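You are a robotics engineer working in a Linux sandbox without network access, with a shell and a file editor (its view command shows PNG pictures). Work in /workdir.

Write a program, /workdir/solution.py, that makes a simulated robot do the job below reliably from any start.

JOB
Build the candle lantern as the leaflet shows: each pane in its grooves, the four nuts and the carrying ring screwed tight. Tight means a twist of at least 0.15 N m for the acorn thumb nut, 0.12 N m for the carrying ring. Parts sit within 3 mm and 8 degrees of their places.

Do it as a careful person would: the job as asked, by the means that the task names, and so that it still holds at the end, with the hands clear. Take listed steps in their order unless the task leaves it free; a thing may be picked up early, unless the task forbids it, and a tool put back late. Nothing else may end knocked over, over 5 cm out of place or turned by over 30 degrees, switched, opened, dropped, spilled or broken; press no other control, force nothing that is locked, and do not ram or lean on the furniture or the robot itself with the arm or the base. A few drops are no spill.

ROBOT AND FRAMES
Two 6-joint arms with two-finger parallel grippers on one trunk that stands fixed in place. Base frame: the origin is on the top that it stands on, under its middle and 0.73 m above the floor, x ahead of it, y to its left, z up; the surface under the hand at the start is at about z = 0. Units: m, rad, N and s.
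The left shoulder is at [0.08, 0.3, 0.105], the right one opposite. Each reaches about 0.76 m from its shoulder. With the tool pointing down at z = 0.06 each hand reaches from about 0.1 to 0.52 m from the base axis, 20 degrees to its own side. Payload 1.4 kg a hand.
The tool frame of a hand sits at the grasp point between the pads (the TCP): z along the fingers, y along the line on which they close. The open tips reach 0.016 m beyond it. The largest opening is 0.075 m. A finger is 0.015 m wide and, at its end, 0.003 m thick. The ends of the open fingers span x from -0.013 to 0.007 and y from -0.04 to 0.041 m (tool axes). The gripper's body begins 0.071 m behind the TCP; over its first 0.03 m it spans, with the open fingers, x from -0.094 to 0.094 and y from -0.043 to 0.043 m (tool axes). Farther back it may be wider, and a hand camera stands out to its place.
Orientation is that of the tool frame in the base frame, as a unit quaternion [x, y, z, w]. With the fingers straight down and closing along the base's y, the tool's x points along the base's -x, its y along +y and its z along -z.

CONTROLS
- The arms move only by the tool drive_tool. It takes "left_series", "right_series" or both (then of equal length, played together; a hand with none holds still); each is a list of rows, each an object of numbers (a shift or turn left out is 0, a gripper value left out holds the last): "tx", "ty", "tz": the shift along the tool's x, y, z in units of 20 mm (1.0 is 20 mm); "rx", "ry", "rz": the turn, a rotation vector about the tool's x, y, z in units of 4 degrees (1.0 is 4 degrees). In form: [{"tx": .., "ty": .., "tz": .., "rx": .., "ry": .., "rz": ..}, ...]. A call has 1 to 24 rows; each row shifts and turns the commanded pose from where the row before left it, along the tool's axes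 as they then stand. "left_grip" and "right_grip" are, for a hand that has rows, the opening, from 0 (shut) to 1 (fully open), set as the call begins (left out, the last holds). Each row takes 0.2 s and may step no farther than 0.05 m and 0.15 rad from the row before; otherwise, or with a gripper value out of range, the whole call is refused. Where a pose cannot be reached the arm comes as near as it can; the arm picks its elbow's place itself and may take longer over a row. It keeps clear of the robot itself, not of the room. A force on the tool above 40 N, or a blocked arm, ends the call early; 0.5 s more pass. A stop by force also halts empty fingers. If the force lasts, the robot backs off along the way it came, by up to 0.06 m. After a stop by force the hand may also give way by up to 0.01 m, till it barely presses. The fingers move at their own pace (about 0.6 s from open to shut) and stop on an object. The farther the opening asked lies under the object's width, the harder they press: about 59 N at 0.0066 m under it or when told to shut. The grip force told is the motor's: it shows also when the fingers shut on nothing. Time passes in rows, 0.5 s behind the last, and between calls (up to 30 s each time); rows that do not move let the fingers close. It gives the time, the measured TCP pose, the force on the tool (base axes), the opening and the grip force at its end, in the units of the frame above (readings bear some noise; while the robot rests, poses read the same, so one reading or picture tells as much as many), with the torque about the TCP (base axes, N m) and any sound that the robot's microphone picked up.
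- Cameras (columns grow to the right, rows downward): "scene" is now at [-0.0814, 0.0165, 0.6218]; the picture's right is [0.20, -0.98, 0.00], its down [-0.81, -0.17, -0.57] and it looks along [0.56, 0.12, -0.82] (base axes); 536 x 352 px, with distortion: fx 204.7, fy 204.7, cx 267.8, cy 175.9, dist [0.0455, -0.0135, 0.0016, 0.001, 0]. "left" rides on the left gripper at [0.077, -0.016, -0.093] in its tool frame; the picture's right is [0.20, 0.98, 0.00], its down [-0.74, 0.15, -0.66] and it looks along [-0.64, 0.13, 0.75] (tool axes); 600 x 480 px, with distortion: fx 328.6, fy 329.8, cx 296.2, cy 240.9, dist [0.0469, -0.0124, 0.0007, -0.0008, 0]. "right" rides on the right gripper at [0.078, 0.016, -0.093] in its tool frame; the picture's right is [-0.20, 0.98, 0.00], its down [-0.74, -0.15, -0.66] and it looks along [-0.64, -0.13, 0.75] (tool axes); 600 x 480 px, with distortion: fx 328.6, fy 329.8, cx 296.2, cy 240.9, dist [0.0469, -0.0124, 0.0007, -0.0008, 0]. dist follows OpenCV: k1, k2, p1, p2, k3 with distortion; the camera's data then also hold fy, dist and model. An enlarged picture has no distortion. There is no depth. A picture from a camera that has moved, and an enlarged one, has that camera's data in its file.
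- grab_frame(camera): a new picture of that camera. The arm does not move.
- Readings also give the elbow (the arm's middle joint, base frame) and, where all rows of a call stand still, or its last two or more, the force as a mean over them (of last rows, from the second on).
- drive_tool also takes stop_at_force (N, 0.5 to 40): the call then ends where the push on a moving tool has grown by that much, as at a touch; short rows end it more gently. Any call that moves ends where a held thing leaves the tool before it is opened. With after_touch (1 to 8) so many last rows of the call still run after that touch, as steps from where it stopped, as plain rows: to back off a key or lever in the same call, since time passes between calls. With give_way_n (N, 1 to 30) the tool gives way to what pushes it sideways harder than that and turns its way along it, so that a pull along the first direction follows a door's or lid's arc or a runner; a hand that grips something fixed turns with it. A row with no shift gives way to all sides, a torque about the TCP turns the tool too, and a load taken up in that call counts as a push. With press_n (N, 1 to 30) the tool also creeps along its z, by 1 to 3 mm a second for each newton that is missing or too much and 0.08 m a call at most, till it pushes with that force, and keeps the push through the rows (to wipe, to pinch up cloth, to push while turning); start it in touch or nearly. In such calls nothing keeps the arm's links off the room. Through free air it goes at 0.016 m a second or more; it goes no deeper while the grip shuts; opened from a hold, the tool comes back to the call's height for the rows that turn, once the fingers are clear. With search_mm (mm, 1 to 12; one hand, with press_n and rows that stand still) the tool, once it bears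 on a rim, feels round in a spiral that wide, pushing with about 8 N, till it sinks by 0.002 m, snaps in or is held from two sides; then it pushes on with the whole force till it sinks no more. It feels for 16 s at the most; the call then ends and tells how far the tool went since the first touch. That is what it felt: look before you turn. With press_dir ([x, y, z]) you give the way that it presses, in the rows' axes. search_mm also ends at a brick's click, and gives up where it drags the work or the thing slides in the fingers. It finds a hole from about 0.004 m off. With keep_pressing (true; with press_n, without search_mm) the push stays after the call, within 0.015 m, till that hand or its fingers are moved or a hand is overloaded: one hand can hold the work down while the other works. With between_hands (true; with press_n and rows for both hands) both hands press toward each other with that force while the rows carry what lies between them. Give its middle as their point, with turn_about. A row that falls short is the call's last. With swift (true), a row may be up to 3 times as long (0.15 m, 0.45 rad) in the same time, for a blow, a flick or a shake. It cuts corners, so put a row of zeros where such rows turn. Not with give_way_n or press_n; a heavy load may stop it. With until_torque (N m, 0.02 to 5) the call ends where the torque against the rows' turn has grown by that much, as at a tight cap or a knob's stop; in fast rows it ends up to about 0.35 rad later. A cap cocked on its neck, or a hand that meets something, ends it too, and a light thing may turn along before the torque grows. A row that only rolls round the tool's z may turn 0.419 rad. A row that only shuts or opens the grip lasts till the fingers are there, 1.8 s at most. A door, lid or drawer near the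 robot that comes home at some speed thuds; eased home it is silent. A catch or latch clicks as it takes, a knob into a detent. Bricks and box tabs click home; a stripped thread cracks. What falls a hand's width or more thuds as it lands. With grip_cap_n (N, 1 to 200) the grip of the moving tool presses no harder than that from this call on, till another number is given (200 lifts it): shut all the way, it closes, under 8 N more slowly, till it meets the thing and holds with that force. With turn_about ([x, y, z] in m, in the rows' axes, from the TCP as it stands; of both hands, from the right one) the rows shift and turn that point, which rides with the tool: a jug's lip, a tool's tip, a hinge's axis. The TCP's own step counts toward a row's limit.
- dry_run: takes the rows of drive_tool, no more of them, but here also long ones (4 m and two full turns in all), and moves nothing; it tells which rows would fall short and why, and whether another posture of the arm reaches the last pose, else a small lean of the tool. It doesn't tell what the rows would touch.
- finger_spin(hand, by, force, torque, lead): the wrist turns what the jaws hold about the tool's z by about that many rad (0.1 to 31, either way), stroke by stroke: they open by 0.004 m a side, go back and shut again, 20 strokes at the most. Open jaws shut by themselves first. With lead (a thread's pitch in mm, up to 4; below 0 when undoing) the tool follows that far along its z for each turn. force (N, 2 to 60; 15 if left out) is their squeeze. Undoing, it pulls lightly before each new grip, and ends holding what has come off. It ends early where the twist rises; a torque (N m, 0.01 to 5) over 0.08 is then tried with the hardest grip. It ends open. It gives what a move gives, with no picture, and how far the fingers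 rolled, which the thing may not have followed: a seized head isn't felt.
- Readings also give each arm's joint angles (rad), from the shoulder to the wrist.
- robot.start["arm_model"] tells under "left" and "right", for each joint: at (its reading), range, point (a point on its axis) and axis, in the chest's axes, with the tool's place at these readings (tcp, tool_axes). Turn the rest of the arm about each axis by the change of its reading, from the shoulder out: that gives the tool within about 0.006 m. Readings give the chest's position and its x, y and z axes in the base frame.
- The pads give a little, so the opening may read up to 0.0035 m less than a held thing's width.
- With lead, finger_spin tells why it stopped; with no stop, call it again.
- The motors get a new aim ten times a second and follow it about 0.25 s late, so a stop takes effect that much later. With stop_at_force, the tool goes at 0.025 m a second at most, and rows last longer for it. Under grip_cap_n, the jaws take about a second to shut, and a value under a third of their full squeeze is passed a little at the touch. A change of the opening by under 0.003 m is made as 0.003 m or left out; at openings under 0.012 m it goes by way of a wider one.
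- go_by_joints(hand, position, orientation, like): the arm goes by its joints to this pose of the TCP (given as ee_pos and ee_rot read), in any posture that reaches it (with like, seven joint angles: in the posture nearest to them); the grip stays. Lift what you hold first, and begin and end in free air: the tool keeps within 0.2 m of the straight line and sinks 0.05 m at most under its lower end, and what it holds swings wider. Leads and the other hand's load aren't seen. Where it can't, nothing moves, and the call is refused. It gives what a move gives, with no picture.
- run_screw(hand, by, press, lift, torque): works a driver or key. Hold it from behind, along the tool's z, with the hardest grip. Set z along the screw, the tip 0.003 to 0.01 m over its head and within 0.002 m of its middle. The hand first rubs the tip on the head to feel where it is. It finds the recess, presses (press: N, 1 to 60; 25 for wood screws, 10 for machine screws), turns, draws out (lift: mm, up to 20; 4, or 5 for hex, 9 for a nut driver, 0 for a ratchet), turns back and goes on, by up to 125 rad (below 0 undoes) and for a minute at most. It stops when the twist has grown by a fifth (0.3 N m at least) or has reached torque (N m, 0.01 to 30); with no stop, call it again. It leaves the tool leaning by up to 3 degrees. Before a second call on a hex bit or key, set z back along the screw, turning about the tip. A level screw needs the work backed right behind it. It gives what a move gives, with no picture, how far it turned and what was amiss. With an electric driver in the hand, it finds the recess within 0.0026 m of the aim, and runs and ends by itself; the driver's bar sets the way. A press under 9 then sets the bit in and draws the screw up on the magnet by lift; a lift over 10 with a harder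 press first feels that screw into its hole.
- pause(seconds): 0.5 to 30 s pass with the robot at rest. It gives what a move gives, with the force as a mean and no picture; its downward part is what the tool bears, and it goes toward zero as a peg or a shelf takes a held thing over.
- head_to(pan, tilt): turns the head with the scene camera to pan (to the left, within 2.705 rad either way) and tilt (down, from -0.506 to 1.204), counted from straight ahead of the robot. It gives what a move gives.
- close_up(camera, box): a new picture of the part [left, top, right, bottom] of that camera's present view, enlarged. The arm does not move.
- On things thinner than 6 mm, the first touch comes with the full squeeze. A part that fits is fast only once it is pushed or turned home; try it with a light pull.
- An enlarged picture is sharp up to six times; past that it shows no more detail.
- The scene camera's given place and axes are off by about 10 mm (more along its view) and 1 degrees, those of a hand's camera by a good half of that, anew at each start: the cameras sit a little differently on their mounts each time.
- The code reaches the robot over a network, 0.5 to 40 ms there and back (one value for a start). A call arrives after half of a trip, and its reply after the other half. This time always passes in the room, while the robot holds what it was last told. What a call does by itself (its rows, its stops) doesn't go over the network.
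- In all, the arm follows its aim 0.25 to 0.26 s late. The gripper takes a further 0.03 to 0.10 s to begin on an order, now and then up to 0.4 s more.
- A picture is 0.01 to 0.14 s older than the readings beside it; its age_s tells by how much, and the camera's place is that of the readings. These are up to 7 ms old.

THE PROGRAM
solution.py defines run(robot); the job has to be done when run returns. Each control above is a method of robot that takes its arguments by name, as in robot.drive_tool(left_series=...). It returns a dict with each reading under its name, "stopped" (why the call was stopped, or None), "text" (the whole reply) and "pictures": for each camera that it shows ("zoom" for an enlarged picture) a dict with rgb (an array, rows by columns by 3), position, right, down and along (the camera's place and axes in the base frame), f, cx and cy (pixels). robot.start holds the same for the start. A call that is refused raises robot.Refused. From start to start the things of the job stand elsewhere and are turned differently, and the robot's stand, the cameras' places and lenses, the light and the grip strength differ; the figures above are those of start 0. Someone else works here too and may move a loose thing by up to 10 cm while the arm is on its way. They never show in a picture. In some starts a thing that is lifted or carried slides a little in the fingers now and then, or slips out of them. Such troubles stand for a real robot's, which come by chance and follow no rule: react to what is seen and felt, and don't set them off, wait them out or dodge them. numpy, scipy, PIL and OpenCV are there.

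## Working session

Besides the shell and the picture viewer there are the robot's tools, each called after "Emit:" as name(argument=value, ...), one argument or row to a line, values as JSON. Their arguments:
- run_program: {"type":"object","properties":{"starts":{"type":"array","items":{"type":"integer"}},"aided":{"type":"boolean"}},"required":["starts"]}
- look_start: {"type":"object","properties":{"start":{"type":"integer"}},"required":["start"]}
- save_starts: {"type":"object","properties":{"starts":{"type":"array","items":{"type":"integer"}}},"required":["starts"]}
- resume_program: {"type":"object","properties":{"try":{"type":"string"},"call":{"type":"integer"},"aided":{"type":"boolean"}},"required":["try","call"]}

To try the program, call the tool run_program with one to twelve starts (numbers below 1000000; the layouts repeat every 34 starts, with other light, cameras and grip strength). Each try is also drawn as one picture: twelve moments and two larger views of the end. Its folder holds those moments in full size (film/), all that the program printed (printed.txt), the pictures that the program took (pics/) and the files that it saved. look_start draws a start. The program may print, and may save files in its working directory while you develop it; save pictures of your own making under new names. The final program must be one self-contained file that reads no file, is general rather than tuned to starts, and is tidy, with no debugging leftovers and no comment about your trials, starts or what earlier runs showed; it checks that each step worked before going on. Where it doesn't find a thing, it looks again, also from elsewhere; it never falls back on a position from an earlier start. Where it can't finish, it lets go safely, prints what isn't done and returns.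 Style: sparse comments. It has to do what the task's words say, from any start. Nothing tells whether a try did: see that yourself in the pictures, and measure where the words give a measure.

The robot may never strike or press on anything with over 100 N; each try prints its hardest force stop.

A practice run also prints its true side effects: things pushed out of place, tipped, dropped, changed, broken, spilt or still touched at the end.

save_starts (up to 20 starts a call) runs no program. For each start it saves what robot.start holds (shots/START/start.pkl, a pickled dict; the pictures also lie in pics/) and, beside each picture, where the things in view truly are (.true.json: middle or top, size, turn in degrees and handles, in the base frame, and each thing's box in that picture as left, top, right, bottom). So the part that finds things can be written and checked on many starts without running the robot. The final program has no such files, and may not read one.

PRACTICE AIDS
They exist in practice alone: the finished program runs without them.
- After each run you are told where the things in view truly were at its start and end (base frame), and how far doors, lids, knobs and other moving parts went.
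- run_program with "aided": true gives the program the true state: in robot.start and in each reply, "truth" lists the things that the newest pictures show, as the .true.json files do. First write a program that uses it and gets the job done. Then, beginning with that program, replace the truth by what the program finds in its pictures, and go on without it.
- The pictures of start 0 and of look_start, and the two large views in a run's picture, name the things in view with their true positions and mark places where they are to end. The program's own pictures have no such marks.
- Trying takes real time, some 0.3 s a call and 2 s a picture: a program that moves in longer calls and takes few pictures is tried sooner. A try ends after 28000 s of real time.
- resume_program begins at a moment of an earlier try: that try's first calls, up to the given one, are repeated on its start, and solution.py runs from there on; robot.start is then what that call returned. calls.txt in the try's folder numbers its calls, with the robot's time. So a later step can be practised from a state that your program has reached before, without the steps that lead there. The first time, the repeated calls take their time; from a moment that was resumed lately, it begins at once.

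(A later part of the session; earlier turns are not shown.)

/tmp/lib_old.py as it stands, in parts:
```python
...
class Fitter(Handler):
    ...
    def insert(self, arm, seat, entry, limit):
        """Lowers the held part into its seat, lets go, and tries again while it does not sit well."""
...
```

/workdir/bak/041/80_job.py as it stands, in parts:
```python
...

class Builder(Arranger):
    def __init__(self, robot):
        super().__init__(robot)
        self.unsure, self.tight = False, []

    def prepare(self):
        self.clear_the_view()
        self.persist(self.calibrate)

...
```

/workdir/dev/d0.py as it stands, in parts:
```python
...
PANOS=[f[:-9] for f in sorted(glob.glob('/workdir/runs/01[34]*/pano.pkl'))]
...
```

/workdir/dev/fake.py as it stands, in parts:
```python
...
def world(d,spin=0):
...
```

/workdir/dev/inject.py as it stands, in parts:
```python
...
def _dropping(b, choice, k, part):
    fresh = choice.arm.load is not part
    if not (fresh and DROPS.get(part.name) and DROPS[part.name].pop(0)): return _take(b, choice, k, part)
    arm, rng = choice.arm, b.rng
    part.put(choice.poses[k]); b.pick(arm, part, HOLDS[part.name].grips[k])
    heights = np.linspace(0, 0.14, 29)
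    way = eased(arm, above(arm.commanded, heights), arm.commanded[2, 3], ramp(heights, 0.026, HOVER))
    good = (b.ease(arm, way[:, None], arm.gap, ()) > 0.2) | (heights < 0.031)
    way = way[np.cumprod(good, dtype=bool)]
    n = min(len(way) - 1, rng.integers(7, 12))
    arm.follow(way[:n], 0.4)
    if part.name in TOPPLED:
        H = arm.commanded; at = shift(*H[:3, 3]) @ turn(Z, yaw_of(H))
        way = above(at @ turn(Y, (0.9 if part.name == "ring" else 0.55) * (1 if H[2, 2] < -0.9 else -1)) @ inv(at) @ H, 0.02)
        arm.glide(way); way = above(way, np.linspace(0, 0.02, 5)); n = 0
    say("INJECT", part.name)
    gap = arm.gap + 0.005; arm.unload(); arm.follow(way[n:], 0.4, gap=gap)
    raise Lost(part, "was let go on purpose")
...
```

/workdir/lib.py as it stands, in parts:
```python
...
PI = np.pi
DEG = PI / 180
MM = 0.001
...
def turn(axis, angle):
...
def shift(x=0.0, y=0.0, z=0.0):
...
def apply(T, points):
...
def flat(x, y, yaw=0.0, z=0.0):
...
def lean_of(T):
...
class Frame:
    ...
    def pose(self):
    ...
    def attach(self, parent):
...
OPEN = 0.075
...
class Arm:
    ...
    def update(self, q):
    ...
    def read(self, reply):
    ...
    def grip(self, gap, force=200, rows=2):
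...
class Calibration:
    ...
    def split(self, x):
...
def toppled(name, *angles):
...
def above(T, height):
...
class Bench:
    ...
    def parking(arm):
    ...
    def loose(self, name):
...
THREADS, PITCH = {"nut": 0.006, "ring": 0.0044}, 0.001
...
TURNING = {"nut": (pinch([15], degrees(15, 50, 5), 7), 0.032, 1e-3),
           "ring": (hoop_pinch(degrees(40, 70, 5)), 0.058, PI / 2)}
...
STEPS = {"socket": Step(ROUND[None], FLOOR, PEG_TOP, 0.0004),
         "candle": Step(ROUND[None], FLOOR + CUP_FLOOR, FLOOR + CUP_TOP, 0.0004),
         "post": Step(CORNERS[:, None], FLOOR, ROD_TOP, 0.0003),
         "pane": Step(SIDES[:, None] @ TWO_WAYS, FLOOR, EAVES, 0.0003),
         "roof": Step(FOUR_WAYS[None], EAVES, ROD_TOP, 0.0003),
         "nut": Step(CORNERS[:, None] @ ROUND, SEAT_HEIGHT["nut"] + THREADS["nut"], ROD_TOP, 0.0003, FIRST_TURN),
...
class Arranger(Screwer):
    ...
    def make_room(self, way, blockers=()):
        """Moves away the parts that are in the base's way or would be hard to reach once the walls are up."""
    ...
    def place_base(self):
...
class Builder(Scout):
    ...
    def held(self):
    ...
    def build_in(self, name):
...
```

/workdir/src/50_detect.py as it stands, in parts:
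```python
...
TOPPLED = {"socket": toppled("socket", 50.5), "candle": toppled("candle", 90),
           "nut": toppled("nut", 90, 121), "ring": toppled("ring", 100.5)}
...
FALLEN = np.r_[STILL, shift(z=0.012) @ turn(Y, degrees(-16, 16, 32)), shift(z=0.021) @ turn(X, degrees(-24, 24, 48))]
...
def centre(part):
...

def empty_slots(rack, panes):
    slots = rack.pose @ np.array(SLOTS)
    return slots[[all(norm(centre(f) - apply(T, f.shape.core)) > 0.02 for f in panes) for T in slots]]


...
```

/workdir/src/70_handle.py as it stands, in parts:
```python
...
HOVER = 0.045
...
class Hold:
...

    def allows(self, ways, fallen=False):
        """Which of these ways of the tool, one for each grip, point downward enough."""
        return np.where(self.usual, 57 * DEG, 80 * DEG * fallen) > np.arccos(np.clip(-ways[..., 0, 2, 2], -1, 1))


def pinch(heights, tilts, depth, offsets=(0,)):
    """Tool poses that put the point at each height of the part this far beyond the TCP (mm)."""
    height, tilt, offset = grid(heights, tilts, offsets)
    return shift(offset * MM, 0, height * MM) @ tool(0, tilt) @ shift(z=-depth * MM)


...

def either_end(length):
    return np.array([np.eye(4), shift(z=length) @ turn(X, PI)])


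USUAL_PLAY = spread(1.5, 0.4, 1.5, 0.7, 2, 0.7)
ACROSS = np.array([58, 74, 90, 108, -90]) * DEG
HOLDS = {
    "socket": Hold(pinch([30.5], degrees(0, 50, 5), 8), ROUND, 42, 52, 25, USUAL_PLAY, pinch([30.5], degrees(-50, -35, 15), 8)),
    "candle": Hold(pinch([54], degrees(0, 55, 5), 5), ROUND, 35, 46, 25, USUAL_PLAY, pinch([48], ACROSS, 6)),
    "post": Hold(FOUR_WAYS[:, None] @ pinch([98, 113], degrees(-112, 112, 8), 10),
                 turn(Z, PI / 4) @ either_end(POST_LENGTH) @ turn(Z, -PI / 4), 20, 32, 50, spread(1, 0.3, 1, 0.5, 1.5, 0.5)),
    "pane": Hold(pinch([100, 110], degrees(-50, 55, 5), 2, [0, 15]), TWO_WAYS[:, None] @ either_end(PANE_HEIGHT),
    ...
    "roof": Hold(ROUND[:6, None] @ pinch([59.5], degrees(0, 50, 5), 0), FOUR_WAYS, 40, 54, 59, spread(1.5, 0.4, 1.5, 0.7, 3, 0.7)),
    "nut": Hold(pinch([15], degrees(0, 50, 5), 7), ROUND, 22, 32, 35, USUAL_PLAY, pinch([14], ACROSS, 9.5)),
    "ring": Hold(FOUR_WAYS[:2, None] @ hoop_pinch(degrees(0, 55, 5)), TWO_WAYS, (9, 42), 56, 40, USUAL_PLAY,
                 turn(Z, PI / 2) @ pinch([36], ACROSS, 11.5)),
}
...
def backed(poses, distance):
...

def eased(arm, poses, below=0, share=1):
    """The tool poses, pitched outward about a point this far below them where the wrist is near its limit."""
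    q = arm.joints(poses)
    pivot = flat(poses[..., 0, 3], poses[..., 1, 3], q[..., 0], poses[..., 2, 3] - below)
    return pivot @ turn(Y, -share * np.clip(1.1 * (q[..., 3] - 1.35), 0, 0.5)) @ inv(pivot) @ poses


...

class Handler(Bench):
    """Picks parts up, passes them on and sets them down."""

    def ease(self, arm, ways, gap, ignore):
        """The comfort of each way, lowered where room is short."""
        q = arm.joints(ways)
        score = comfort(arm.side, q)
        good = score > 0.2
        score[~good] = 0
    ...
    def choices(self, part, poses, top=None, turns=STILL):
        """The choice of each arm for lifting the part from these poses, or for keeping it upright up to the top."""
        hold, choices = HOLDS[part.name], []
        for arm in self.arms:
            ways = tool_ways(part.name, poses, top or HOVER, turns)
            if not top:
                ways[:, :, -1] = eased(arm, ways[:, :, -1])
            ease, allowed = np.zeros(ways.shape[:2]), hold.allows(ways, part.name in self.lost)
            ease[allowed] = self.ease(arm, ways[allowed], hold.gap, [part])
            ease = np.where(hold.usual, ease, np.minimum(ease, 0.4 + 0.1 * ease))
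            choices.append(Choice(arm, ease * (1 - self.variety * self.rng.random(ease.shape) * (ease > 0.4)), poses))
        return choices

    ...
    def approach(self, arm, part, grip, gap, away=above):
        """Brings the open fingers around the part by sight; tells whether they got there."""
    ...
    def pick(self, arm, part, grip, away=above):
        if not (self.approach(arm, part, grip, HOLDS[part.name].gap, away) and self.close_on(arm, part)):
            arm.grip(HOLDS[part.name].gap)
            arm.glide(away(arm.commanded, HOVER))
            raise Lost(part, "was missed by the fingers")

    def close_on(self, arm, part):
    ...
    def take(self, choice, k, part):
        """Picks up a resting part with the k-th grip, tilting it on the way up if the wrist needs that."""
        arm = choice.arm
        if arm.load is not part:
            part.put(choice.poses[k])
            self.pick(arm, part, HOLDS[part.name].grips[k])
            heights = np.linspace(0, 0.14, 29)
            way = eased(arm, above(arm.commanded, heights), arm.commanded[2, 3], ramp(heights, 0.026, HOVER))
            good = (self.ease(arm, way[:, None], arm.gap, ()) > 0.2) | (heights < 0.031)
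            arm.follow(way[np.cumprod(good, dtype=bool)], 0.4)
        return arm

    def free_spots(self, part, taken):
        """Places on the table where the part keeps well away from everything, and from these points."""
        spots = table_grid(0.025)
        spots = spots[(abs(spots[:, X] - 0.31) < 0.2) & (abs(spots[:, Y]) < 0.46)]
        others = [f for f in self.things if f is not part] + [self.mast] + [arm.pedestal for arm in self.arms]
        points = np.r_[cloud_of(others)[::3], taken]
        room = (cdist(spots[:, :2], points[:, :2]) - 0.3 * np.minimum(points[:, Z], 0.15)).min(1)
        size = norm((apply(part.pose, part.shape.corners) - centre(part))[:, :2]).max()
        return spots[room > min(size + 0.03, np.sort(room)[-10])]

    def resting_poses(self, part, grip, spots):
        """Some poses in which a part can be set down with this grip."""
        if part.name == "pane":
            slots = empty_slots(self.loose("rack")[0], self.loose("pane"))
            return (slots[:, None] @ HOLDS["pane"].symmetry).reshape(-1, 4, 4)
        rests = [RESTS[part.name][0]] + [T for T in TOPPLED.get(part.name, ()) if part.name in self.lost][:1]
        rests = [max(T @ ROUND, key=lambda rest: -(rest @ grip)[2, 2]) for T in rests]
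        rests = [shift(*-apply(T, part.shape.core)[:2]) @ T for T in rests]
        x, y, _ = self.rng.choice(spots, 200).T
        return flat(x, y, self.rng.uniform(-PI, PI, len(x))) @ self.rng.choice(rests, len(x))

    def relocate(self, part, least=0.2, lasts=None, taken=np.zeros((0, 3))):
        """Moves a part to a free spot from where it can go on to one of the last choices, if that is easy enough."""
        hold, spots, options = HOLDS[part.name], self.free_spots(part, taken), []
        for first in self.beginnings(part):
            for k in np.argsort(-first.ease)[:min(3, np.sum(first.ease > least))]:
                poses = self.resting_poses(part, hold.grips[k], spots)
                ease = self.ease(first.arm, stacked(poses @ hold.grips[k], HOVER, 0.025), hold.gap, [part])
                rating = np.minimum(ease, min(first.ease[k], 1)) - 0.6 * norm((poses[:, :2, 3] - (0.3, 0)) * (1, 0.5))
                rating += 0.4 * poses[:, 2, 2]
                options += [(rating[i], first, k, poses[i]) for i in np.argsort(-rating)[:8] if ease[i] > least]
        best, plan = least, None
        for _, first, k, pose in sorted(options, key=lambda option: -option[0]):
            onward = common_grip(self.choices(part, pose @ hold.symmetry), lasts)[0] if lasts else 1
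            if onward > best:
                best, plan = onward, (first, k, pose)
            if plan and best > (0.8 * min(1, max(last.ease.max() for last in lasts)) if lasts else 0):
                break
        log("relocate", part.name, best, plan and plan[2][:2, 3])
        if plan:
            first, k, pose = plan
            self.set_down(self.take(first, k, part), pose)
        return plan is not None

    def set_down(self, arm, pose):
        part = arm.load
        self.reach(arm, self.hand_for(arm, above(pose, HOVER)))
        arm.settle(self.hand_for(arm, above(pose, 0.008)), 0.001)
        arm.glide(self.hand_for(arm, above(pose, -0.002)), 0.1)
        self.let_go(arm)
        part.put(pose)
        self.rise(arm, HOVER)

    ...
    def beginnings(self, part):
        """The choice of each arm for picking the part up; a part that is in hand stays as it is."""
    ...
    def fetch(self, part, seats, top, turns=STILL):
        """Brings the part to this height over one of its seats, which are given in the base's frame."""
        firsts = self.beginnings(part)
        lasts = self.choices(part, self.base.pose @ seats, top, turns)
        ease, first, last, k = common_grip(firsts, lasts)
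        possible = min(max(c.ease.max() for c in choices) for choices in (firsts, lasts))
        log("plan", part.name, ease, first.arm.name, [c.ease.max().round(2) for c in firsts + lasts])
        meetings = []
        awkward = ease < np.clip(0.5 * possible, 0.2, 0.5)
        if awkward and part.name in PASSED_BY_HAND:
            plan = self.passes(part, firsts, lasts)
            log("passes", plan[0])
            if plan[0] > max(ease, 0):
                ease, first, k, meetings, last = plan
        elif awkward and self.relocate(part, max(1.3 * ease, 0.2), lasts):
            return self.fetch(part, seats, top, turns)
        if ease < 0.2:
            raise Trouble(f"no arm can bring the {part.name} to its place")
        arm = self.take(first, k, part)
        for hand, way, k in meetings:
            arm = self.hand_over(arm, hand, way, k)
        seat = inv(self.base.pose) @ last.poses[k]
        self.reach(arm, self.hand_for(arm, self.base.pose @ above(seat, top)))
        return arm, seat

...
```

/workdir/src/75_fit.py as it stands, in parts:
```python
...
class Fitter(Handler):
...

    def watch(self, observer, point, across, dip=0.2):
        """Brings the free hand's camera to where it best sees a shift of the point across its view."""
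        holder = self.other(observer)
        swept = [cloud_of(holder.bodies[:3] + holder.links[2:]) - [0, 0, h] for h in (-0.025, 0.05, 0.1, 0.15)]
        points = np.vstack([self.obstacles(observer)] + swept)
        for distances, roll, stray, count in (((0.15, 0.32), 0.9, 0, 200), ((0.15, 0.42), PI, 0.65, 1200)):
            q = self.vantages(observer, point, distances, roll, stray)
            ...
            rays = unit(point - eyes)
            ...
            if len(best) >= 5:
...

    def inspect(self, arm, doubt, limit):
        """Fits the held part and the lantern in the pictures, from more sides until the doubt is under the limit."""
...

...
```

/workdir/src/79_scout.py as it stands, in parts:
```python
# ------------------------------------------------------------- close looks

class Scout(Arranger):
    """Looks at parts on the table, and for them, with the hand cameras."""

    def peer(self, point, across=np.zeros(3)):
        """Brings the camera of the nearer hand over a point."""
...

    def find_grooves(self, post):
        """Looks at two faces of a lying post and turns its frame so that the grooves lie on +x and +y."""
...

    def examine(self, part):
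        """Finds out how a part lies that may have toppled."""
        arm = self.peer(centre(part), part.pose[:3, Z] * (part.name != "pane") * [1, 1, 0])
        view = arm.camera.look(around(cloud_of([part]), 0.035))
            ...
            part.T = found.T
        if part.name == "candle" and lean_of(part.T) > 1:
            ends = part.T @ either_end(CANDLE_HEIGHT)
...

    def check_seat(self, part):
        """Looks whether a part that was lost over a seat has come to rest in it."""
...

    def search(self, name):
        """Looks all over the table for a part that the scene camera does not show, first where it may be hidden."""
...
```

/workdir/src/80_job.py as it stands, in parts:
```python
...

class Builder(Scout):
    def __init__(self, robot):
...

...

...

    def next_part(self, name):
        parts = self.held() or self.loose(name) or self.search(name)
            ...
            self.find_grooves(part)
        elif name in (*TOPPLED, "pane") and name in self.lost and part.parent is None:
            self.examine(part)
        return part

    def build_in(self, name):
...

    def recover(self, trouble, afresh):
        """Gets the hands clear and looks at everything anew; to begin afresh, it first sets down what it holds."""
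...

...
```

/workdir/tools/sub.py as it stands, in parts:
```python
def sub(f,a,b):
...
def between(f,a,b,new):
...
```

```bash
cd /workdir; for s in 2 3 14; do echo "== $s"; grep -v "^\[.*\] \(base\|survey\|miss\)" runs/042_start$s/log.txt | sed -n '/INJECT socket/,/INJECT candle/p' | cut -c1-170 | head -32; done; echo; grep -A14 "INJECT candle" runs/042_start9/log.txt | cut -c1-170
```

```text
== 2
INJECT socket
[90 c75 186s cpu35] TROUBLE the socket was let go on purpose
[126 c88 218s cpu45] examine socket
[130 c88 218s cpu45] examined socket [0.45 0.21 0.03] 50.485
[131 c88 218s cpu46] plan socket 0.612 left [1.12, 0.73, 0.58, 0.43]
[132 c90 222s cpu46] locate socket 0.85 [-0.39 -0.32  0.26  0.12 -0.44 -0.38] [-0.08 -0.41  0.8   0.11 -0.   -0.06]
[134 c92 224s cpu46] locate socket 0.856 [-0.09  0.06 -0.1   0.   -0.01 -0.01] [-0.09  0.07 -0.13  0.   -0.   -0.  ]
[136 c93 225s cpu46] near grip [ 1.62 15.12 -1.68 -3.02  0.43  0.86]
[137 c93 225s cpu46] at grip [ 1.62 15.12 -1.68 -3.02  0.43  0.86]
[138 c95 228s cpu46] TROUBLE the socket was missed by the fingers
[174 c108 263s cpu56] examine socket
[178 c108 263s cpu56] examined socket [0.45 0.21 0.03] 50.484
[179 c108 264s cpu56] plan socket 0.714 right [0.82, 0.69, 0.57, 0.68]
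[180 c113 278s cpu57] locate socket 0.868 [-0.92 -0.15 -0.17  0.    2.53 -2.08] [-0.01  1.66  1.36 -0.   -0.25  0.01]
[182 c115 280s cpu57] locate socket 0.883 [ 0.98  0.64  0.77 -0.01 -0.16  0.13] [ 0.87 -0.14  0.38 -0.05  0.03  0.01]
[184 c117 282s cpu57] near grip [ -4.23 -11.5   -2.72   2.26  -0.26   0.67]
[185 c117 282s cpu57] at grip [ -4.23 -11.5   -2.72   2.26  -0.26   0.67]
[186 c119 284s cpu57] TROUBLE the socket was missed by the fingers
[222 c132 321s cpu68] examine socket
[226 c132 322s cpu68] examined socket [0.45 0.21 0.03] 50.406
[227 c132 322s cpu68] plan socket 0.724 left [0.92, 0.8, 0.69, 0.67]
[228 c134 326s cpu68] locate socket 0.876 [-0.1   0.07 -0.09  0.    0.63  0.52] [ 0.12 -0.62  0.41  0.07 -0.06 -0.03]
[230 c136 329s cpu68] locate socket 0.857 [-0.02 -0.09  0.11  0.    0.12  0.1 ] [-0.03  0.21 -0.04  0.03 -0.   -0.02]
[232 c137 330s cpu68] near grip [-3.4  17.4  -0.26 -3.54 -0.67  1.26]
[233 c137 330s cpu68] at grip [-3.4  17.4  -0.26 -3.54 -0.67  1.26]
[234 c139 333s cpu68] TROUBLE the socket was missed by the fingers
[270 c152 376s cpu78] examine socket
[274 c152 378s cpu80] examined socket [0.46 0.21 0.03] 50.47
[275 c152 378s cpu80] plan socket 0.687 left [1.15, 0.68, 0.65, 0.59]
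[276 c154 383s cpu80] locate socket 0.899 [-0.6  -0.4   0.06 -0.14  0.25  0.24] [-0.38 -0.14  0.63  0.12 -0.14 -0.07]
[278 c156 385s cpu80] locate socket 0.881 [ 0.03 -0.16  0.18  0.13 -0.23 -0.22] [ 0.1   0.36 -0.19 -0.06  0.04  0.02]
[281 c158 387s cpu80] near grip [ 4.66 13.42 -2.88 -2.57  1.05  0.94]
== 3
INJECT socket
[90 c75 195s cpu35] TROUBLE the socket was let go on purpose
[122 c88 226s cpu45] examine socket
[126 c88 226s cpu46] examined socket [0.21 0.08 0.03] 50.472
[127 c88 227s cpu46] plan socket 0.664 right [1.49, 1.21, 0.35, 0.63]
[128 c93 241s cpu47] locate socket 0.936 [ 0.57 -0.47  0.09 -0.07 -0.07  0.08] [ 0.34  0.34 -0.03 -0.05 -0.    0.01]
[130 c95 243s cpu47] locate socket 0.925 [ 0.54  0.15  0.59 -0.07 -0.07  0.09] [ 0.47 -0.09  0.21  0.02  0.03 -0.01]
[132 c97 245s cpu47] near grip [ 1.28 -0.36 -0.87  0.01  0.57  0.04]
[135 c99 246s cpu47] at grip [-0.19  0.74  0.88 -0.3  -0.21  0.06]
[136 c100 248s cpu47] gripped socket 0.0 41.2
[137 c102 252s cpu47] TROUBLE the socket was missed by the fingers
[169 c115 290s cpu57] examine socket
[175 c115 291s cpu58] examined socket [0.23 0.07 0.03] 50.51
[176 c115 291s cpu58] plan socket 0.404 right [1.17, 0.71, 0.35, 0.52]
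[177 c120 305s cpu59] locate socket 0.882 [-0.49 -0.32  0.22  0.04 -0.13 -0.11] [-0.24  0.15  0.29  0.04 -0.02 -0.03]
[179 c122 307s cpu59] locate socket 0.865 [-0.51 -0.08 -0.06 -0.02  0.07  0.06] [-0.32 -0.01  0.13  0.04 -0.03 -0.02]
[181 c124 308s cpu59] near grip [ 3.79 14.46 -2.12 -2.58  0.85  1.5 ]
[182 c124 308s cpu59] at grip [ 3.79 14.46 -2.12 -2.58  0.85  1.5 ]
[183 c126 310s cpu59] TROUBLE the socket was missed by the fingers
[213 c139 351s cpu70] examine socket
[219 c139 351s cpu70] examined socket [0.23 0.07 0.03] 50.536
[220 c139 351s cpu70] plan socket 0.427 right [1.35, 0.88, 0.35, 0.54]
[221 c144 369s cpu71] locate socket 0.922 [-1.35 -0.31  0.38  0.   -0.06 -0.05] [-0.64  0.23  0.62  0.08 -0.04 -0.08]
[223 c146 371s cpu71] locate socket 0.946 [ 0.23 -0.11  0.14 -0.   -0.04 -0.03] [ 0.23 -0.06  0.1  -0.05  0.01  0.03]
[225 c147 372s cpu71] near grip [-1.98 17.04 -1.25 -2.95 -0.63  2.96]
[226 c147 372s cpu71] at grip [-1.98 17.04 -1.25 -2.95 -0.63  2.96]
[227 c149 375s cpu71] TROUBLE the socket was missed by the fingers
[259 c162 421s cpu82] examine socket
[265 c162 421s cpu82] examined socket [0.23 0.08 0.03] 50.505
[266 c162 421s cpu82] plan socket 0.618 right [1.37, 0.83, 0.35, 0.64]
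[267 c167 440s cpu83] locate socket 0.87 [-1.3  -0.04  0.05  0.    0.36  0.3 ] [-0.71 -0.07  0.46  0.11 -0.08 -0.08]
[269 c169 442s cpu83] locate socket 0.918 [ 0.03 -0.04  0.05  0.   -0.02 -0.02] [ 0.01  0.09 -0.03  0.    0.   -0.  ]
== 14
INJECT socket
[92 c76 183s cpu33] TROUBLE the socket was let go on purpose
[127 c89 211s cpu41] examine socket
[133 c89 212s cpu42] examined socket [0.34 0.14 0.03] 50.508
[134 c89 212s cpu42] plan socket 0.369 right [0.54, 0.47, 0.68, 0.37]
[135 c94 225s cpu43] locate socket 0.955 [ 0.07  0.6   0.58 -0.05 -0.05  0.06] [ 0.27 -0.52  0.07  0.01 -0.    0.01]
[138 c97 228s cpu43] locate socket 0.936 [ 0.72 -0.19  0.45 -0.19 -0.18  0.22] [ 0.53  0.18  0.07 -0.04 -0.01  0.02]
[140 c99 229s cpu43] near grip [ 4.8  -9.8  -4.55  1.99  1.11 -0.53]
[141 c99 229s cpu43] at grip [ 4.8  -9.8  -4.55  1.99  1.11 -0.53]
[142 c101 231s cpu43] TROUBLE the socket was missed by the fingers
[177 c114 268s cpu53] examine socket
[183 c114 269s cpu53] examined socket [0.35 0.14 0.03] 50.494
[184 c114 269s cpu53] plan socket 0.703 left [1.1, 0.8, 0.67, 0.7]
[185 c116 273s cpu54] locate socket 0.944 [ 0.13 -0.86  0.66 -2.84  1.65  2.7 ] [ 0.57  0.85 -0.36 -0.07 -0.54 -0.01]
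[187 c118 276s cpu54] locate socket 0.913 [ 0.19 -0.17  0.31 -0.05  0.04  0.05] [ 0.03 -0.08  0.55  0.04 -0.08 -0.02]
[189 c119 277s cpu54] near grip [ 1.22  0.99 -2.54 -0.23 -0.2   0.07]
[192 c120 277s cpu54] at grip [-0.44  0.22  0.82  0.11  0.21 -0.05]
[193 c121 279s cpu54] gripped socket 42.5 21.3
[195 c125 289s cpu54] inspect socket [0.89, 0.89, 0.96, 0.89] 0.213 [ 2.55 -0.2   2.21 -1.05 -2.95  0.51] [-0.23  1.1   0.54  0.22  0.29 -0.09] [ 0.02  0.11  0.03  0.11  
[198 c128 294s cpu54] inspect socket [0.85, 0.88, 0.92, 0.88] 0.216 [-0.04  0.02  0.33 -0.03 -0.33 -0.01] [ 0.22 -0.1  -0.22  0.12  0.04  0.12] [-0.02  0.06  0.03  0.04  
[203 c133 299s cpu55] inspect socket [0.85, 0.88, 0.95, 0.83] 0.216 [ 0.01  0.01 -0.03  0.06  0.   -0.03] [-0.1  -0.12  0.03 -0.08 -0.   -0.01] [-0.05 -0.05  0.02  0.05  
[205 c133 299s cpu55] peck -1.067 0.0
[209 c138 305s cpu55] inspect socket [0.86, 0.88, 0.88, 0.9] 0.206 [ 0.09  0.11 -0.74  1.25  0.08 -0.61] [-0.97 -0.08 -2.4   0.04 -0.07 -0.14] [-0.28  0.48  0.   -0.03  0
[211 c138 305s cpu55] peck -1.333 0.0
[216 c146 314s cpu55] sits socket 0.865 [ 0.01  0.36 -0.54 -0.18 -0.12  0.04]
[217 c147 316s cpu55] done advance so1 ca0 po0 pa0 ro0 nu0 ri0
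[218 c147 316s cpu55] plan candle 0.506 right [0.62, 0.48, 1.22, 0.97]
[219 c152 332s cpu56] locate candle 0.905 [-0.52  0.39  0.   -0.   -0.   -0.01] [ 0.12 -0.25  1.06 -0.05  0.19  0.02]
[222 c155 336s cpu56] locate candle 0.875 [ 0.07  0.52 -0.   -0.   -0.01  0.04] [-0.11 -0.34 -0.35  0.    0.11 -0.  ]
[224 c157 338s cpu56] near grip [-0.7   0.48 -2.06 -0.01 -0.02 -0.02]
[227 c158 339s cpu56] at grip [ 0.05  0.06  0.25  0.07  0.06 -0.04]
[228 c159 340s cpu56] gripped candle 34.1 22.3

INJECT candle
   !! 132 drive_tool None ['right hand out of reach, approached as far as the arm can: row 2 (row 2: joint 4 at its end (1 is at the shoulder); short by 0.005 m and 0.0 r
[165 c132 325s cpu50] TROUBLE the candle was let go on purpose
[166 c141 338s cpu51] base False 0.875 [-0.   -0.44 -0.01 -0.   -0.    0.2 ]
[198 c141 349s cpu60] survey {'roof': 1, 'pane': 4, 'post': 4, 'socket': 0, 'candle': 1, 'ring': 1, 'nut': 4}
[199 c144 364s cpu60] examine candle
[204 c144 365s cpu61] wick [3029.998, 23253.969]
[205 c144 365s cpu61] examined candle [ 0.45 -0.28  0.02] 89.944
[206 c144 365s cpu61] plan candle 0.0 left [0.0, 0.45, 0.81, 1.09]
[207 c144 365s cpu61] relocate candle 0.2 None
[208 c144 365s cpu61] TROUBLE no arm can bring the candle to its place
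[209 c153 380s cpu62] base False 0.886 [ 0.   -0.01 -0.01 -0.    0.   -0.  ]
[241 c153 392s cpu71] survey {'roof': 1, 'pane': 4, 'post': 4, 'socket': 0, 'candle': 1, 'ring': 1, 'nut': 4}
[242 c156 408s cpu72] examine candle
[248 c156 408s cpu72] wick [2446.7585, 21833.488]
```

```bash
cd /workdir && cat src/35_kin.py | head -24; cat > /tmp/e6.py <<'EOF'
import sys; sys.path.insert(0, "/workdir/tools")
from sub import *
f = "src/70_handle.py"
between(f, "    def allows(self", "def pinch(", '''    def allows(self, ways, fallen=False):
        """Which of these ways of the tool, one for each grip, point downward enough and close level."""
        _, slant, rise = np.moveaxis(ways[..., 0, Z, :3], -1, 0)
        level = (abs(slant) < 0.15) | (self.width.min() < 0.005)
        return level & (-rise > np.cos(np.where(self.usual, 57 * DEG, 80 * DEG))) & (self.usual | fallen)


''')
sub(f, '''            if not top:
                ways[:, :, -1] = eased(arm, ways[:, :, -1])
''', '''            if not top:
                ways[:, :, -1] = eased(arm, ways[:, :, -1])
            if not top and way_in(part) is backed:
                ways = np.concatenate([backed(ways[:, :, :1], np.array([0, HOVER / 2, HOVER, 0])), ways], 2)
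''')
sub(f, "def eased(", '''def way_in(part):
    """Fingers come down on a part, but along their own line to a pane that leans."""
    return backed if part.name == "pane" and abs(part.pose[Z, Y]) > 0.15 else above


def eased(''')
sub(f, "self.pick(arm, part, HOLDS[part.name].grips[k])\n            heights", "self.pick(arm, part, HOLDS[part.name].grips[k], way_in(part))\n            heights")
sub(f, 'empty_slots(self.loose("rack")[0], self.loose("pane"))', 'empty_slots(self.loose("rack")[0], [f for f in self.loose("pane") if f is not part])')
sub(f, "ACROSS = np.array([58, 74, 90, 108, -90]) * DEG", "ACROSS = np.array([58, 74, 90, 115, -58, -74, -90, -115]) * DEG")
sub(f, "for k in np.argsort(-first.ease)[:min(3, np.sum(first.ease > least))]:", "for k in np.argsort(-first.ease)[:min(8 if is_toppled(part) else 3, np.sum(first.ease > least))]:")
sub(f, '''        elif awkward and self.relocate(part, max(1.3 * ease, 0.2), lasts):
            return self.fetch(part, seats, top, turns)
''', '''        elif awkward and (self.relocate(part, max(1.3 * ease, 0.2), lasts) or ease < 0.2 and self.turn_round(part)):
            return self.fetch(part, seats, top, turns)
''')
sub(f, "    def set_down(", '''    def turn_round(self, part):
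        """Lays a toppled part down so that it can be set upright, and does that."""
        x, y, _ = self.rng.choice(self.free_spots(part), 30).T
        upright = self.choices(part, flat(x, y, self.rng.uniform(-PI, PI, len(x))))
        return is_toppled(part) and self.relocate(part, lasts=upright) and (not is_toppled(part) or self.relocate(part))

    def set_down(''')
sub(f, "def free_spots(self, part, taken):", "def free_spots(self, part, taken=np.zeros((0, 3))):")
sub("src/50_detect.py", "def empty_slots(", '''def is_toppled(part):
    return part.name in TOPPLED and part.parent is None and lean_of(part.T) > 0.5


def empty_slots(''')
sub("src/79_scout.py", 'part.name == "candle" and lean_of(part.T) > 1:', 'part.name == "candle" and is_toppled(part):')
sub("dev/inject.py", "b.pick(arm, part, HOLDS[part.name].grips[k])", "b.pick(arm, part, HOLDS[part.name].grips[k], way_in(part))")
EOF
python3 /tmp/e6.py; ./build.sh dev/log.py dev/inject.py dev/x2.py
cat > dev/f2.py <<'EOF'
"""Fake runs with fallen parts: f2.py kind count starts..."""
from fake import *
Builder.examine=lambda *a:None
name,count=sys.argv[1],int(sys.argv[2])
for d in PANOS:
    n=d.split('start')[-1]
    if n not in sys.argv[3:]:continue
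    b=world(d);b.place_base();b.make_room(b.base.T[None])
    for step in STEPS:
        if step==name:break
        for f,T in zip(b.loose(step),STEPS[step].seats[:,0]):
            f.parent,f.T=b.base,T.copy()
            if step in TURNING:f.T=above(f.T,-THREADS[step]);b.tight.append(f)
    rng=np.random.default_rng(int(n));state=[(f,f.parent,f.T) for f in b.things];res=[]
    for i in range(count):
        for f,f.parent,f.T in state:pass
        for a in b.arms:
            a.load=None;a.update(b.parking(a));a.aim=a.q
        part=b.loose(name)[i%len(b.loose(name))];b.lost={name:part};OUT.clear()
        if name=='pane':
            part.attach(None);k=rng.integers(1,5);part.T=part.T@FALLEN[k];OUT.append('k%d'%k)
            b.next_part=lambda name:(b.held() or [part])[0]
        else:
            T=turn(Z,rng.uniform(-PI,PI))@rng.choice(TOPPLED[name]);part.T=shift(*(centre(part)-apply(T,part.shape.core))[:2])@T
            b.next_part=lambda name:part
        for attempt in range(3):
            b.variety=.5*bool(attempt)
            try:b.build_in(name);ok=1;break
            except (Trouble,SystemError) as t:ok=0;OUT.append('!'+str(t)[:12])
        res.append(ok)
        if not ok or os.environ.get('A'):print('  ',n,centre(part)[:2].round(2) if not ok else '',' '.join(OUT)[:200])
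    print(n,name,res,flush=True)
EOF
(timeout 550 python3 dev/f2.py candle 5 2 3 9 10 14 > /tmp/f1.txt 2>&1 & A=1 timeout 550 python3 dev/f2.py nut 5 2 3 9 10 14 > /tmp/f2.txt 2>&1; wait); cat /tmp/f1.txt /tmp/f2.txt | cut -c1-220
```

```text
# -------------------------------------------------------------- kinematics

JOINT_AXES = Z, Y, Y, Y, X, Z
LINKS = shift(0.02), shift(z=0.2641), shift(-0.06, 0, 0.245), shift(z=0.0741), np.eye(4), shift(0.044, 0, 0.1662)
SHOULDER = {side: shift(0.06, 0.3 * side, 0.105) for side in (1, -1)}
LIMITS = {side: np.array([sorted((-3.019 * side, 2.583 * side)), (-1.536, 2.059), (0.035, 3.054), (-1.536, 1.536),
                          (-1.536, 1.536), (-2.059, 2.059)]).T for side in (1, -1)}


def chain(side, q):
    """The frames of the six joints and of the tool."""
    T, frames = SHOULDER[side], []
    for k, (axis, link) in enumerate(zip(JOINT_AXES, LINKS)):
        frames.append(T @ turn(axis, q[..., k]))
        T = frames[-1] @ link
    return frames + [T]


def joints_for(side, T):
    """Joint angles for tool poses; a pose beyond reach gets a stretched elbow."""
    wrist = (T @ inv(LINKS[5]))[..., :3, 3] - SHOULDER[side][:3, 3]
    q1 = np.arctan2(wrist[..., 1], wrist[..., 0])
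    M = turn(Z, -q1) @ T
    pitch = (np.arctan2(M[..., 0, 2], M[..., 2, 2]) + 1) % (2 * PI) - 1
   14 [0.1  0.17] caL0.0 (mv candle 0.2) (mv candle 0.2) !no arm can b caL0.0 (mv candle 0.2) (mv candle 0.2) !no arm can b caL0.0 (mv candle 0.2) (mv candle 0.2) !no arm can b
   14 [0.1  0.17] caL0.0 (mv candle 0.2) (mv candle 0.2) !no arm can b caL0.0 (mv candle 0.2) (mv candle 0.2) !no arm can b caL0.0 (mv candle 0.2) (mv candle 0.2) !no arm can b
   14 [0.1  0.17] caL0.0 (mv candle 0.2) (mv candle 0.2) !no arm can b caL0.0 (mv candle 0.2) (mv candle 0.2) !no arm can b caL0.0 (mv candle 0.2) (mv candle 0.2) !no arm can b
   14 [0.1  0.17] caL0.1 (mv candle 0.2) (mv candle 0.2) !no arm can b caL0.1 (mv candle 0.2) (mv candle 0.2) !no arm can b caL0.1 (mv candle 0.2) (mv candle 0.2) !no arm can b
   14 [0.1  0.17] caL0.0 (mv candle 0.2) (mv candle 0.2) !no arm can b caL0.0 (mv candle 0.2) (mv candle 0.2) !no arm can b caL0.0 (mv candle 0.2) (mv candle 0.2) !no arm can b
14 candle [0, 0, 0, 0, 0]
   3 [0.53 0.09] caL0.0 (mv candle 0.2) (mv candle 0.2) !no arm can b caL0.0 (mv candle 0.2) (mv candle 0.2) !no arm can b caL0.0 (mv candle 0.2) (mv candle 0.2) !no arm can b
   3 [0.53 0.09] caL0.0 (mv candle 0.2) (mv candle 0.2) !no arm can b caL0.0 (mv candle 0.2) (mv candle 0.2) !no arm can b caL0.0 (mv candle 0.2) (mv candle 0.2) !no arm can b
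3 candle [1, 1, 0, 0, 1]
10 candle [1, 1, 1, 1, 1]
2 candle [1, 1, 1, 1, 1]
9 candle [1, 1, 1, 1, 1]
   14 [ 0.44 -0.02] nuL0.0 (mv nut 0.2) (mv nut 0.2) !no arm can b nuL0.0 (mv nut 0.2) (mv nut 0.2) !no arm can b nuL0.0 (mv nut 0.2) (mv nut 0.2) !no arm can b
   14  nuR0.5
   14  nuR0.5
   14 [ 0.13 -0.19] nuL0.0 (mv nut 0.2) (mv nut 0.2) !no arm can b nuL0.0 (mv nut 0.2) (mv nut 0.2) !no arm can b nuL0.0 (mv nut 0.2) (mv nut 0.2) !no arm can b
   14  nuL0.0 (mv nut 0.8) nuR0.8
14 nut [0, 1, 1, 0, 1]
   3  nuR0.5
   3  nuR0.4
   3  nuR0.4
   3  nuL0.0 (mv nut 0.8) nuL0.8
   3  nuR0.4
3 nut [1, 1, 1, 1, 1]
   10 [ 0.5  -0.13] nuL0.0 (mv nut 0.2) (mv nut 0.2) !no arm can b nuL0.0 (mv nut 0.2) (mv nut 0.2) !no arm can b nuL0.0 (mv nut 0.2) (mv nut 0.2) !no arm can b
   10 [ 0.23 -0.12] nuL0.0 (mv nut 0.2) (mv nut 0.2) !no arm can b nuL0.0 (mv nut 0.2) (mv nut 0.2) !no arm can b nuL0.0 (mv nut 0.2) (mv nut 0.2) !no arm can b
   10 [ 0.56 -0.14] nuL0.0 (mv nut 0.2) (mv nut 0.2) !no arm can b nuL0.0 (mv nut 0.2) (mv nut 0.2) !no arm can b nuL0.0 (mv nut 0.2) (mv nut 0.2) !no arm can b
   10  nuL0.0 (mv nut 0.8) nuR0.8
   10 [ 0.5  -0.13] nuL0.0 (mv nut 0.2) (mv nut 0.2) !no arm can b nuL0.0 (mv nut 0.2) (mv nut 0.2) !no arm can b nuL0.0 (mv nut 0.2) (mv nut 0.2) !no arm can b
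10 nut [0, 0, 0, 1, 0]
   2 [0.13 0.05] nuL0.0 (mv nut 0.2) (mv nut 0.2) !no arm can b nuL0.0 (mv nut 0.2) (mv nut 0.2) !no arm can b nuL0.0 (mv nut 0.2) (mv nut 0.2) !no arm can b
   2 [0.19 0.06] nuL0.0 (mv nut 0.2) (mv nut 0.2) !no arm can b nuL0.0 (mv nut 0.2) (mv nut 0.2) !no arm can b nuL0.0 (mv nut 0.2) (mv nut 0.2) !no arm can b
   2  nuL0.0 (mv nut 0.8) nuL0.8
   2 [ 0.1  -0.14] nuL0.0 (mv nut 0.2) (mv nut 0.2) !no arm can b nuL0.0 (mv nut 0.2) (mv nut 0.2) !no arm can b nuL0.0 (mv nut 0.2) (mv nut 0.2) !no arm can b
   2  nuL0.0 (mv nut 0.8) nuL0.8
2 nut [0, 0, 1, 0, 1]
   9  nuL0.0 (mv nut 0.8) nuL0.8
   9  nuL0.0 (mv nut 0.6) nuL0.6
   9 [ 0.28 -0.21] nuL0.0 (mv nut 0.2) (mv nut 0.2) !no arm can b nuL0.0 (mv nut 0.2) (mv nut 0.2) !no arm can b nuL0.0 (mv nut 0.2) (mv nut 0.2) !no arm can b
   9  nuL0.0 (mv nut 0.8) nuL0.8
   9  nuL0.0 (mv nut 0.8) nuL0.8
9 nut [1, 1, 0, 1, 1]
```

```bash
cd /workdir && cat > /tmp/e7.py <<'EOF'
import sys, os; sys.path.insert(0, "/workdir/tools")
from sub import *
def cut(f, a, b):
    s = open("/workdir/" + f).read(); i = s.index(a); j = s.index(b, i) if b else len(s)
    open("/workdir/" + f, "w").write(s[:i] + s[j:]); return s[i:j]
watch = cut("src/75_fit.py", "    def watch(self", "    def inspect(")
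f = "src/79_scout.py"
peer = cut(f, "    def peer(", "    def find_grooves"); grooves = cut(f, "    def find_grooves", "    def examine")
examine = cut(f, "    def examine", "    def check_seat"); check = cut(f, "    def check_seat", "    def search"); search = cut(f, "    def search", None)
os.remove("/workdir/" + f)
open("/workdir/src/65_scout.py", "w").write('''# ------------------------------------------------------------- close looks

class Scout(Bench):
    """Looks at parts, and for them, with the hand cameras."""

''' + watch + peer + examine + search)
sub("src/70_handle.py", "class Handler(Bench):", "class Handler(Scout):")
f = "src/80_job.py"
sub(f, "class Builder(Scout):", "class Builder(Arranger):")
sub(f, "    def next_part(", grooves + "    def next_part(")
sub(f, "    def recover(", check + "    def recover(")
sub(f, '''        elif name in (*TOPPLED, "pane") and name in self.lost and part.parent is None:
            self.examine(part)
''', "")
sub("src/65_scout.py", '''        """Finds out how a part lies that may have toppled."""
''', '''        """Finds out how a part lies, if it may have toppled."""
        if part.name not in self.lost or part.name not in (*TOPPLED, "pane") or part.parent is not None:
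            return
''')
f = "src/70_handle.py"
sub(f, "        firsts = self.beginnings(part)\n        lasts", "        self.examine(part)\n        firsts = self.beginnings(part)\n        lasts")
sub(f, '''        return is_toppled(part) and self.relocate(part, lasts=upright) and (not is_toppled(part) or self.relocate(part))
''', '''        return is_toppled(part) and self.relocate(part, lasts=upright)
''')
sub(f, '"""Lays a toppled part down so that it can be set upright, and does that."""', '"""Lays a toppled part down so that it can be set upright."""')
sub(f, "def either_end(length):", '''def lying_pinch(height, depth, skews):
    """Grips on a toppled part, also askew to its axis."""
    tilts = np.array([58, 74, 90, 115, -58, -74, -90, -115]) * DEG
    return shift(z=height * MM) @ turn(X, np.array(skews) * DEG)[:, None] @ pinch([0], tilts, depth)


def either_end(length):''')
sub(f, "ACROSS = np.array([58, 74, 90, 115, -58, -74, -90, -115]) * DEG\n", "")
sub(f, "pinch([48], ACROSS, 6)", "lying_pinch(46, 6, (0, 30, -30))")
sub(f, "USUAL_PLAY, pinch([14], ACROSS, 9.5))", "USUAL_PLAY, lying_pinch(14, 9.5, (0, 35, -35, 90)))")
sub(f, "ROUND, 22, 32, 35", "ROUND, (22, 28), 32, 35")
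sub(f, "turn(Z, PI / 2) @ pinch([36], ACROSS, 11.5)", "turn(Z, PI / 2) @ lying_pinch(36, 11.5, (0,))")
sub(f, "ease[allowed] = self.ease(arm, ways[allowed], hold.gap, [part])", "ease[allowed] = self.ease(arm, ways[allowed], opening(part), [part])")
sub(f, "np.minimum(ease, 0.4 + 0.1 * ease))", "np.minimum(ease, 0.4 + 0.1 * ease - 0.15 * abs(hold.grips[:, Z, Y])))")
sub(f, '''self.approach(arm, part, grip, HOLDS[part.name].gap, away) and self.close_on(arm, part)):
            arm.grip(HOLDS[part.name].gap)''', '''self.approach(arm, part, grip, opening(part), away) and self.close_on(arm, part)):
            arm.grip(opening(part))''')
sub(f, "def way_in(part):", '''def opening(part):
    return min(HOLDS[part.name].gap + 0.01 * is_toppled(part), OPEN)


def way_in(part):''')
sub("dev/f2.py", "Builder.examine=lambda *a:None", "Builder.examine=lambda *a:None\nif os.environ.get('W2'):os.environ['W']='1'")
EOF
python3 /tmp/e7.py; ./build.sh dev/log.py dev/inject.py dev/x2.py
(timeout 550 python3 dev/f2.py candle 5 3 14 5 7 > /tmp/f1.txt 2>&1 & A=1 timeout 550 python3 dev/f2.py nut 5 2 9 10 14 > /tmp/f2.txt 2>&1; wait); cat /tmp/f1.txt /tmp/f2.txt | cut -c1-150
```

```text
   14 [0.1  0.17] caL0.0 (mv candle 0.2) (mv candle 0.2) !no arm can b caL0.0 (mv candle 0.2) (mv candle 0.2) !no arm can b caL0.0 (mv candle 0.2) (mv
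   14 [0.1  0.17] caL0.0 (mv candle 0.2) (mv candle 0.2) !no arm can b caL0.0 (mv candle 0.2) (mv candle 0.2) !no arm can b caL0.0 (mv candle 0.2) (mv
   14 [0.1  0.17] caL0.0 (mv candle 0.2) (mv candle 0.2) !no arm can b caL0.0 (mv candle 0.2) (mv candle 0.2) !no arm can b caL0.0 (mv candle 0.2) (mv
   14 [0.1  0.17] caL0.0 (mv candle 0.2) (mv candle 0.2) !no arm can b caL0.0 (mv candle 0.2) (mv candle 0.2) !no arm can b caL0.0 (mv candle 0.2) (mv
   14 [0.1  0.17] caL0.0 (mv candle 0.2) (mv candle 0.2) !no arm can b caL0.0 (mv candle 0.2) (mv candle 0.2) !no arm can b caL0.0 (mv candle 0.2) (mv
14 candle [0, 0, 0, 0, 0]
   3 [0.53 0.09] caL0.0 (mv candle 0.2) (mv candle 0.2) !no arm can b caL0.0 (mv candle 0.2) (mv candle 0.2) !no arm can b caL0.0 (mv candle 0.2) (mv 
3 candle [1, 1, 1, 0, 1]
5 candle [1, 1, 1, 1, 1]
7 candle [1, 1, 1, 1, 1]
   14 [ 0.44 -0.02] nuL0.0 (mv nut 0.2) (mv nut 0.2) !no arm can b nuL0.0 (mv nut 0.2) (mv nut 0.2) !no arm can b nuL0.0 (mv nut 0.2) (mv nut 0.2) !no
   14  nuR0.5
   14  nuR0.5
   14 [ 0.13 -0.19] nuL0.0 (mv nut 0.2) (mv nut 0.2) !no arm can b nuL0.0 (mv nut 0.2) (mv nut 0.2) !no arm can b nuL0.0 (mv nut 0.2) (mv nut 0.2) !no
   14  nuL0.0 (mv nut 0.8) nuR0.8
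14 nut [0, 1, 1, 0, 1]
   10 [ 0.5  -0.13] nuL0.0 (mv nut 0.2) (mv nut 0.2) !no arm can b nuL0.0 (mv nut 0.2) (mv nut 0.2) !no arm can b nuL0.0 (mv nut 0.2) (mv nut 0.2) !no
   10 [ 0.23 -0.12] nuL0.0 (mv nut 0.2) (mv nut 0.2) !no arm can b nuL0.0 (mv nut 0.2) (mv nut 0.2) !no arm can b nuL0.0 (mv nut 0.2) (mv nut 0.2) !no
   10 [ 0.56 -0.14] nuL0.0 (mv nut 0.2) (mv nut 0.2) !no arm can b nuL0.0 (mv nut 0.2) (mv nut 0.2) !no arm can b nuL0.0 (mv nut 0.2) (mv nut 0.2) !no
   10  nuL0.0 (mv nut 0.8) <set_down.glide.follow f-table-1> nuL0.8
   10  nuL0.0 (mv nut 0.5) <set_down.glide.follow f-table+4> nuL0.5
10 nut [0, 0, 0, 1, 1]
   2  nuL0.0 (mv nut 0.5) <set_down.glide.follow f-table+4> nuR0.5
   2 [0.19 0.06] nuL0.0 (mv nut 0.2) (mv nut 0.2) !no arm can b nuL0.0 (mv nut 0.2) (mv nut 0.2) !no arm can b nuL0.0 (mv nut 0.2) (mv nut 0.2) !no ar
   2  nuL0.0 (mv nut 0.8) nuL0.8
   2 [ 0.1  -0.14] nuL0.0 (mv nut 0.2) (mv nut 0.2) !no arm can b nuL0.0 (mv nut 0.2) (mv nut 0.2) !no arm can b nuL0.0 (mv nut 0.2) (mv nut 0.2) !no 
   2  nuL0.0 (mv nut 0.8) nuL0.8
2 nut [1, 0, 1, 0, 1]
   9  nuL0.0 (mv nut 0.8) nuL0.8
   9 [ 0.19 -0.02] nuL0.0 (mv nut 0.2) (mv nut 0.2) !no arm can b nuL0.0 (mv nut 0.2) (mv nut 0.2) !no arm can b nuL0.0 (mv nut 0.2) (mv nut 0.2) !no 
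   9  nuL0.0 (mv nut 0.8) <set_down.glide.follow f-table-1> nuL0.8
   9  nuL0.0 (mv nut 0.8) nuL0.8
   9  nuL0.0 (mv nut 0.8) nuL0.8
9 nut [1, 0, 1, 1, 1]
```

```bash
cd /workdir && python3 - <<'EOF'
s=open('dev/f2.py').read()
s=s.replace("        res.append(ok)\n","        res.append(ok)\n        if not ok and os.environ.get('Y'):\n            b.variety=0;print('  axis',round(np.arctan2(part.pose[1,2],part.pose[0,2])/DEG),'lean',round(lean_of(part.pose)/DEG),'base',b.base.T[:2,3].round(2),[c.ease.max().round(2) for c in b.beginnings(part)]);why(b,part,part.pose@HOLDS[name].symmetry)\n")
s=s.replace("for attempt in range(3):","for attempt in range(2):")
open('dev/f2.py','w').write(s)
EOF
(Y=1 timeout 550 python3 dev/f2.py nut 4 10 > /tmp/f1.txt 2>&1 & Y=1 timeout 550 python3 dev/f2.py nut 4 2 14 > /tmp/f2.txt 2>&1; wait); cat /tmp/f1.txt /tmp/f2.txt | cut -c1-260 | sed 's/(mv.*//'
```

```text
  axis 74 lean 90 base [ 0.27 -0.  ] [np.float64(0.28), np.float64(0.36)]
    left 22 | e0.30 c1.08 t47 h-15 h-ring+3 h-table+3 | e0.28 c0.77 t45 h-15 h-ring+3 | e-2.29 c1.50 t60 h-15 L2-base-25 L3-base-29 L2-post-16 L3-post-25 L2-roof-29 L3-roof-30 L2-pane-3 L3-pane-11 h-ring+0 h-table-28
    right 42 | e0.95 c1.50 t43 h-15  | e0.94 c1.50 t35 h-15  | e-1.27 c1.37 t16 h-15 L3-leaflet-17 h-leaflet+0 f-leaflet+0
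   10 [ 0.5  -0.13] nuL0.0 
  axis 28 lean 90 base [ 0.27 -0.  ] [np.float64(0.36), np.float64(0.36)]
    left 56 | e0.68 c0.68 t24 h-6  | e-0.17 c1.45 t12 h-61 h-post+5 L3-roof+6 h-roof-3 | e-2.24 c0.53 t45 h-151 L3-base+2 h-base-15 f-base-10 L3-post-13 h-post-20 f-post-6 L2-roof-16 L3-roof-29 h-roof-5 L3-pane-18 h-pane-13 f-pane-9 L3-ring-15 h-table-2 f-tabl
    right 66 | e0.77 c1.50 t34 h118  | e0.26 c1.50 t28 h118 h-roof+2 | e-1.10 c1.08 t0 h-61 h-base-10 L3-post+4 h-post-15 L3-roof+0 h-roof-15 L3-pane+7 h-pane-13
   10 [ 0.23 -0.12] nuL0.0 
  axis 144 lean 121 base [ 0.27 -0.  ] [np.float64(0.0), np.float64(0.0)]
    left 5 | e-2.60 c1.50 t63 h-36 L2-roof+5 L3-roof-8 f-nut+7 f-leaflet+2 L3-pane+6 h-table-34 | e-3.33 c1.50 t65 h-70 L3-leaflet+4 h-leaflet-1 f-leaflet-6 h-table-43
    right 9 | e-0.43 c1.50 t47 h-36 L3-leaflet+5 h-leaflet-2 f-leaflet-6 h-table+4 | e-1.66 c1.50 t58 h10 f-leaflet+5 h-ring-14 h-table-22
   10 [ 0.56 -0.14] nuL0.0 
10 nut [0, 0, 0, 1]
  axis 29 lean 121 base [0.2  0.05] [np.float64(0.36), np.float64(0.0)]
    left 10 | e0.49 c0.47 t17 h-95  | e0.15 c1.50 t42 h-102 L3-leaflet+1 | e-3.30 c1.22 t58 h-104 L3-leaflet-42 h-table-29 f-table-21
    right 0
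   14 [ 0.44 -0.02] nuL0.0 
  axis -73 lean 121 base [0.2  0.05] [np.float64(0.0), np.float64(0.1)]
    left 0
    right 20 | e0.32 c0.94 t17 h162 f-fence+4 | e0.25 c0.68 t42 h155 f-fence+3 h-table+5 | e-0.88 c0.38 t31 h107 h-fence-11 f-fence-4 h-self+3
   14 [ 0.13 -0.19] nuL0.0 
14 nut [0, 1, 1, 0]
  axis 23 lean 90 base [0.3  0.04] [np.float64(0.38), np.float64(0.0)]
    left 64 | e0.71 c0.70 t24 h58  | e-0.50 c1.50 t32 h-66 f-base+5 h-post-3 f-post-2 h-roof-6 f-roof-7 h-pane+0 f-pane+0 | e-1.00 c1.50 t0 h-66 L3-base-14 f-base+4 L3-post+4 h-post-3 f-post-2 L3-roof+0 h-roof-11 f-roof-4 L3-pane+7 h-pane-9 f-pane-6
    right 12 | e-0.38 c1.31 t24 h-11 h-roof-6 f-nut+6 h-pane+4 | e-0.63 c1.50 t25 h23 h-base+1 h-post-7 f-post+1 h-roof-9 f-roof-7 h-pane-4 f-pane-7 | e-1.22 c0.81 t0 h-30 L3-base-15 h-base-9 f-base-7 L3-post+4 h-post-11 f-post-8 L3-roof-3 h-roof-16 f-roof-2 L
   2 [0.19 0.06] nuL0.0 
  axis -8 lean 121 base [0.3  0.04] [np.float64(0.09), np.float64(0.2)]
    left 16 | e0.41 c1.50 t42 h-139 f-fence+4 | e0.31 c1.50 t17 h-132 f-fence+3 | e-0.14 c1.15 t34 h-160 L3-post+4 L3-roof-2 f-fence+4
    right 22 | e0.55 c1.25 t10 h172 f-fence+6 | e0.34 c1.21 t34 h144 f-fence+4 | e-0.25 c0.69 t46 h172 f-fence-1 h-table-4 f-table-2
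   2 [ 0.1  -0.14] nuL0.0 
2 nut [1, 0, 1, 0]
```

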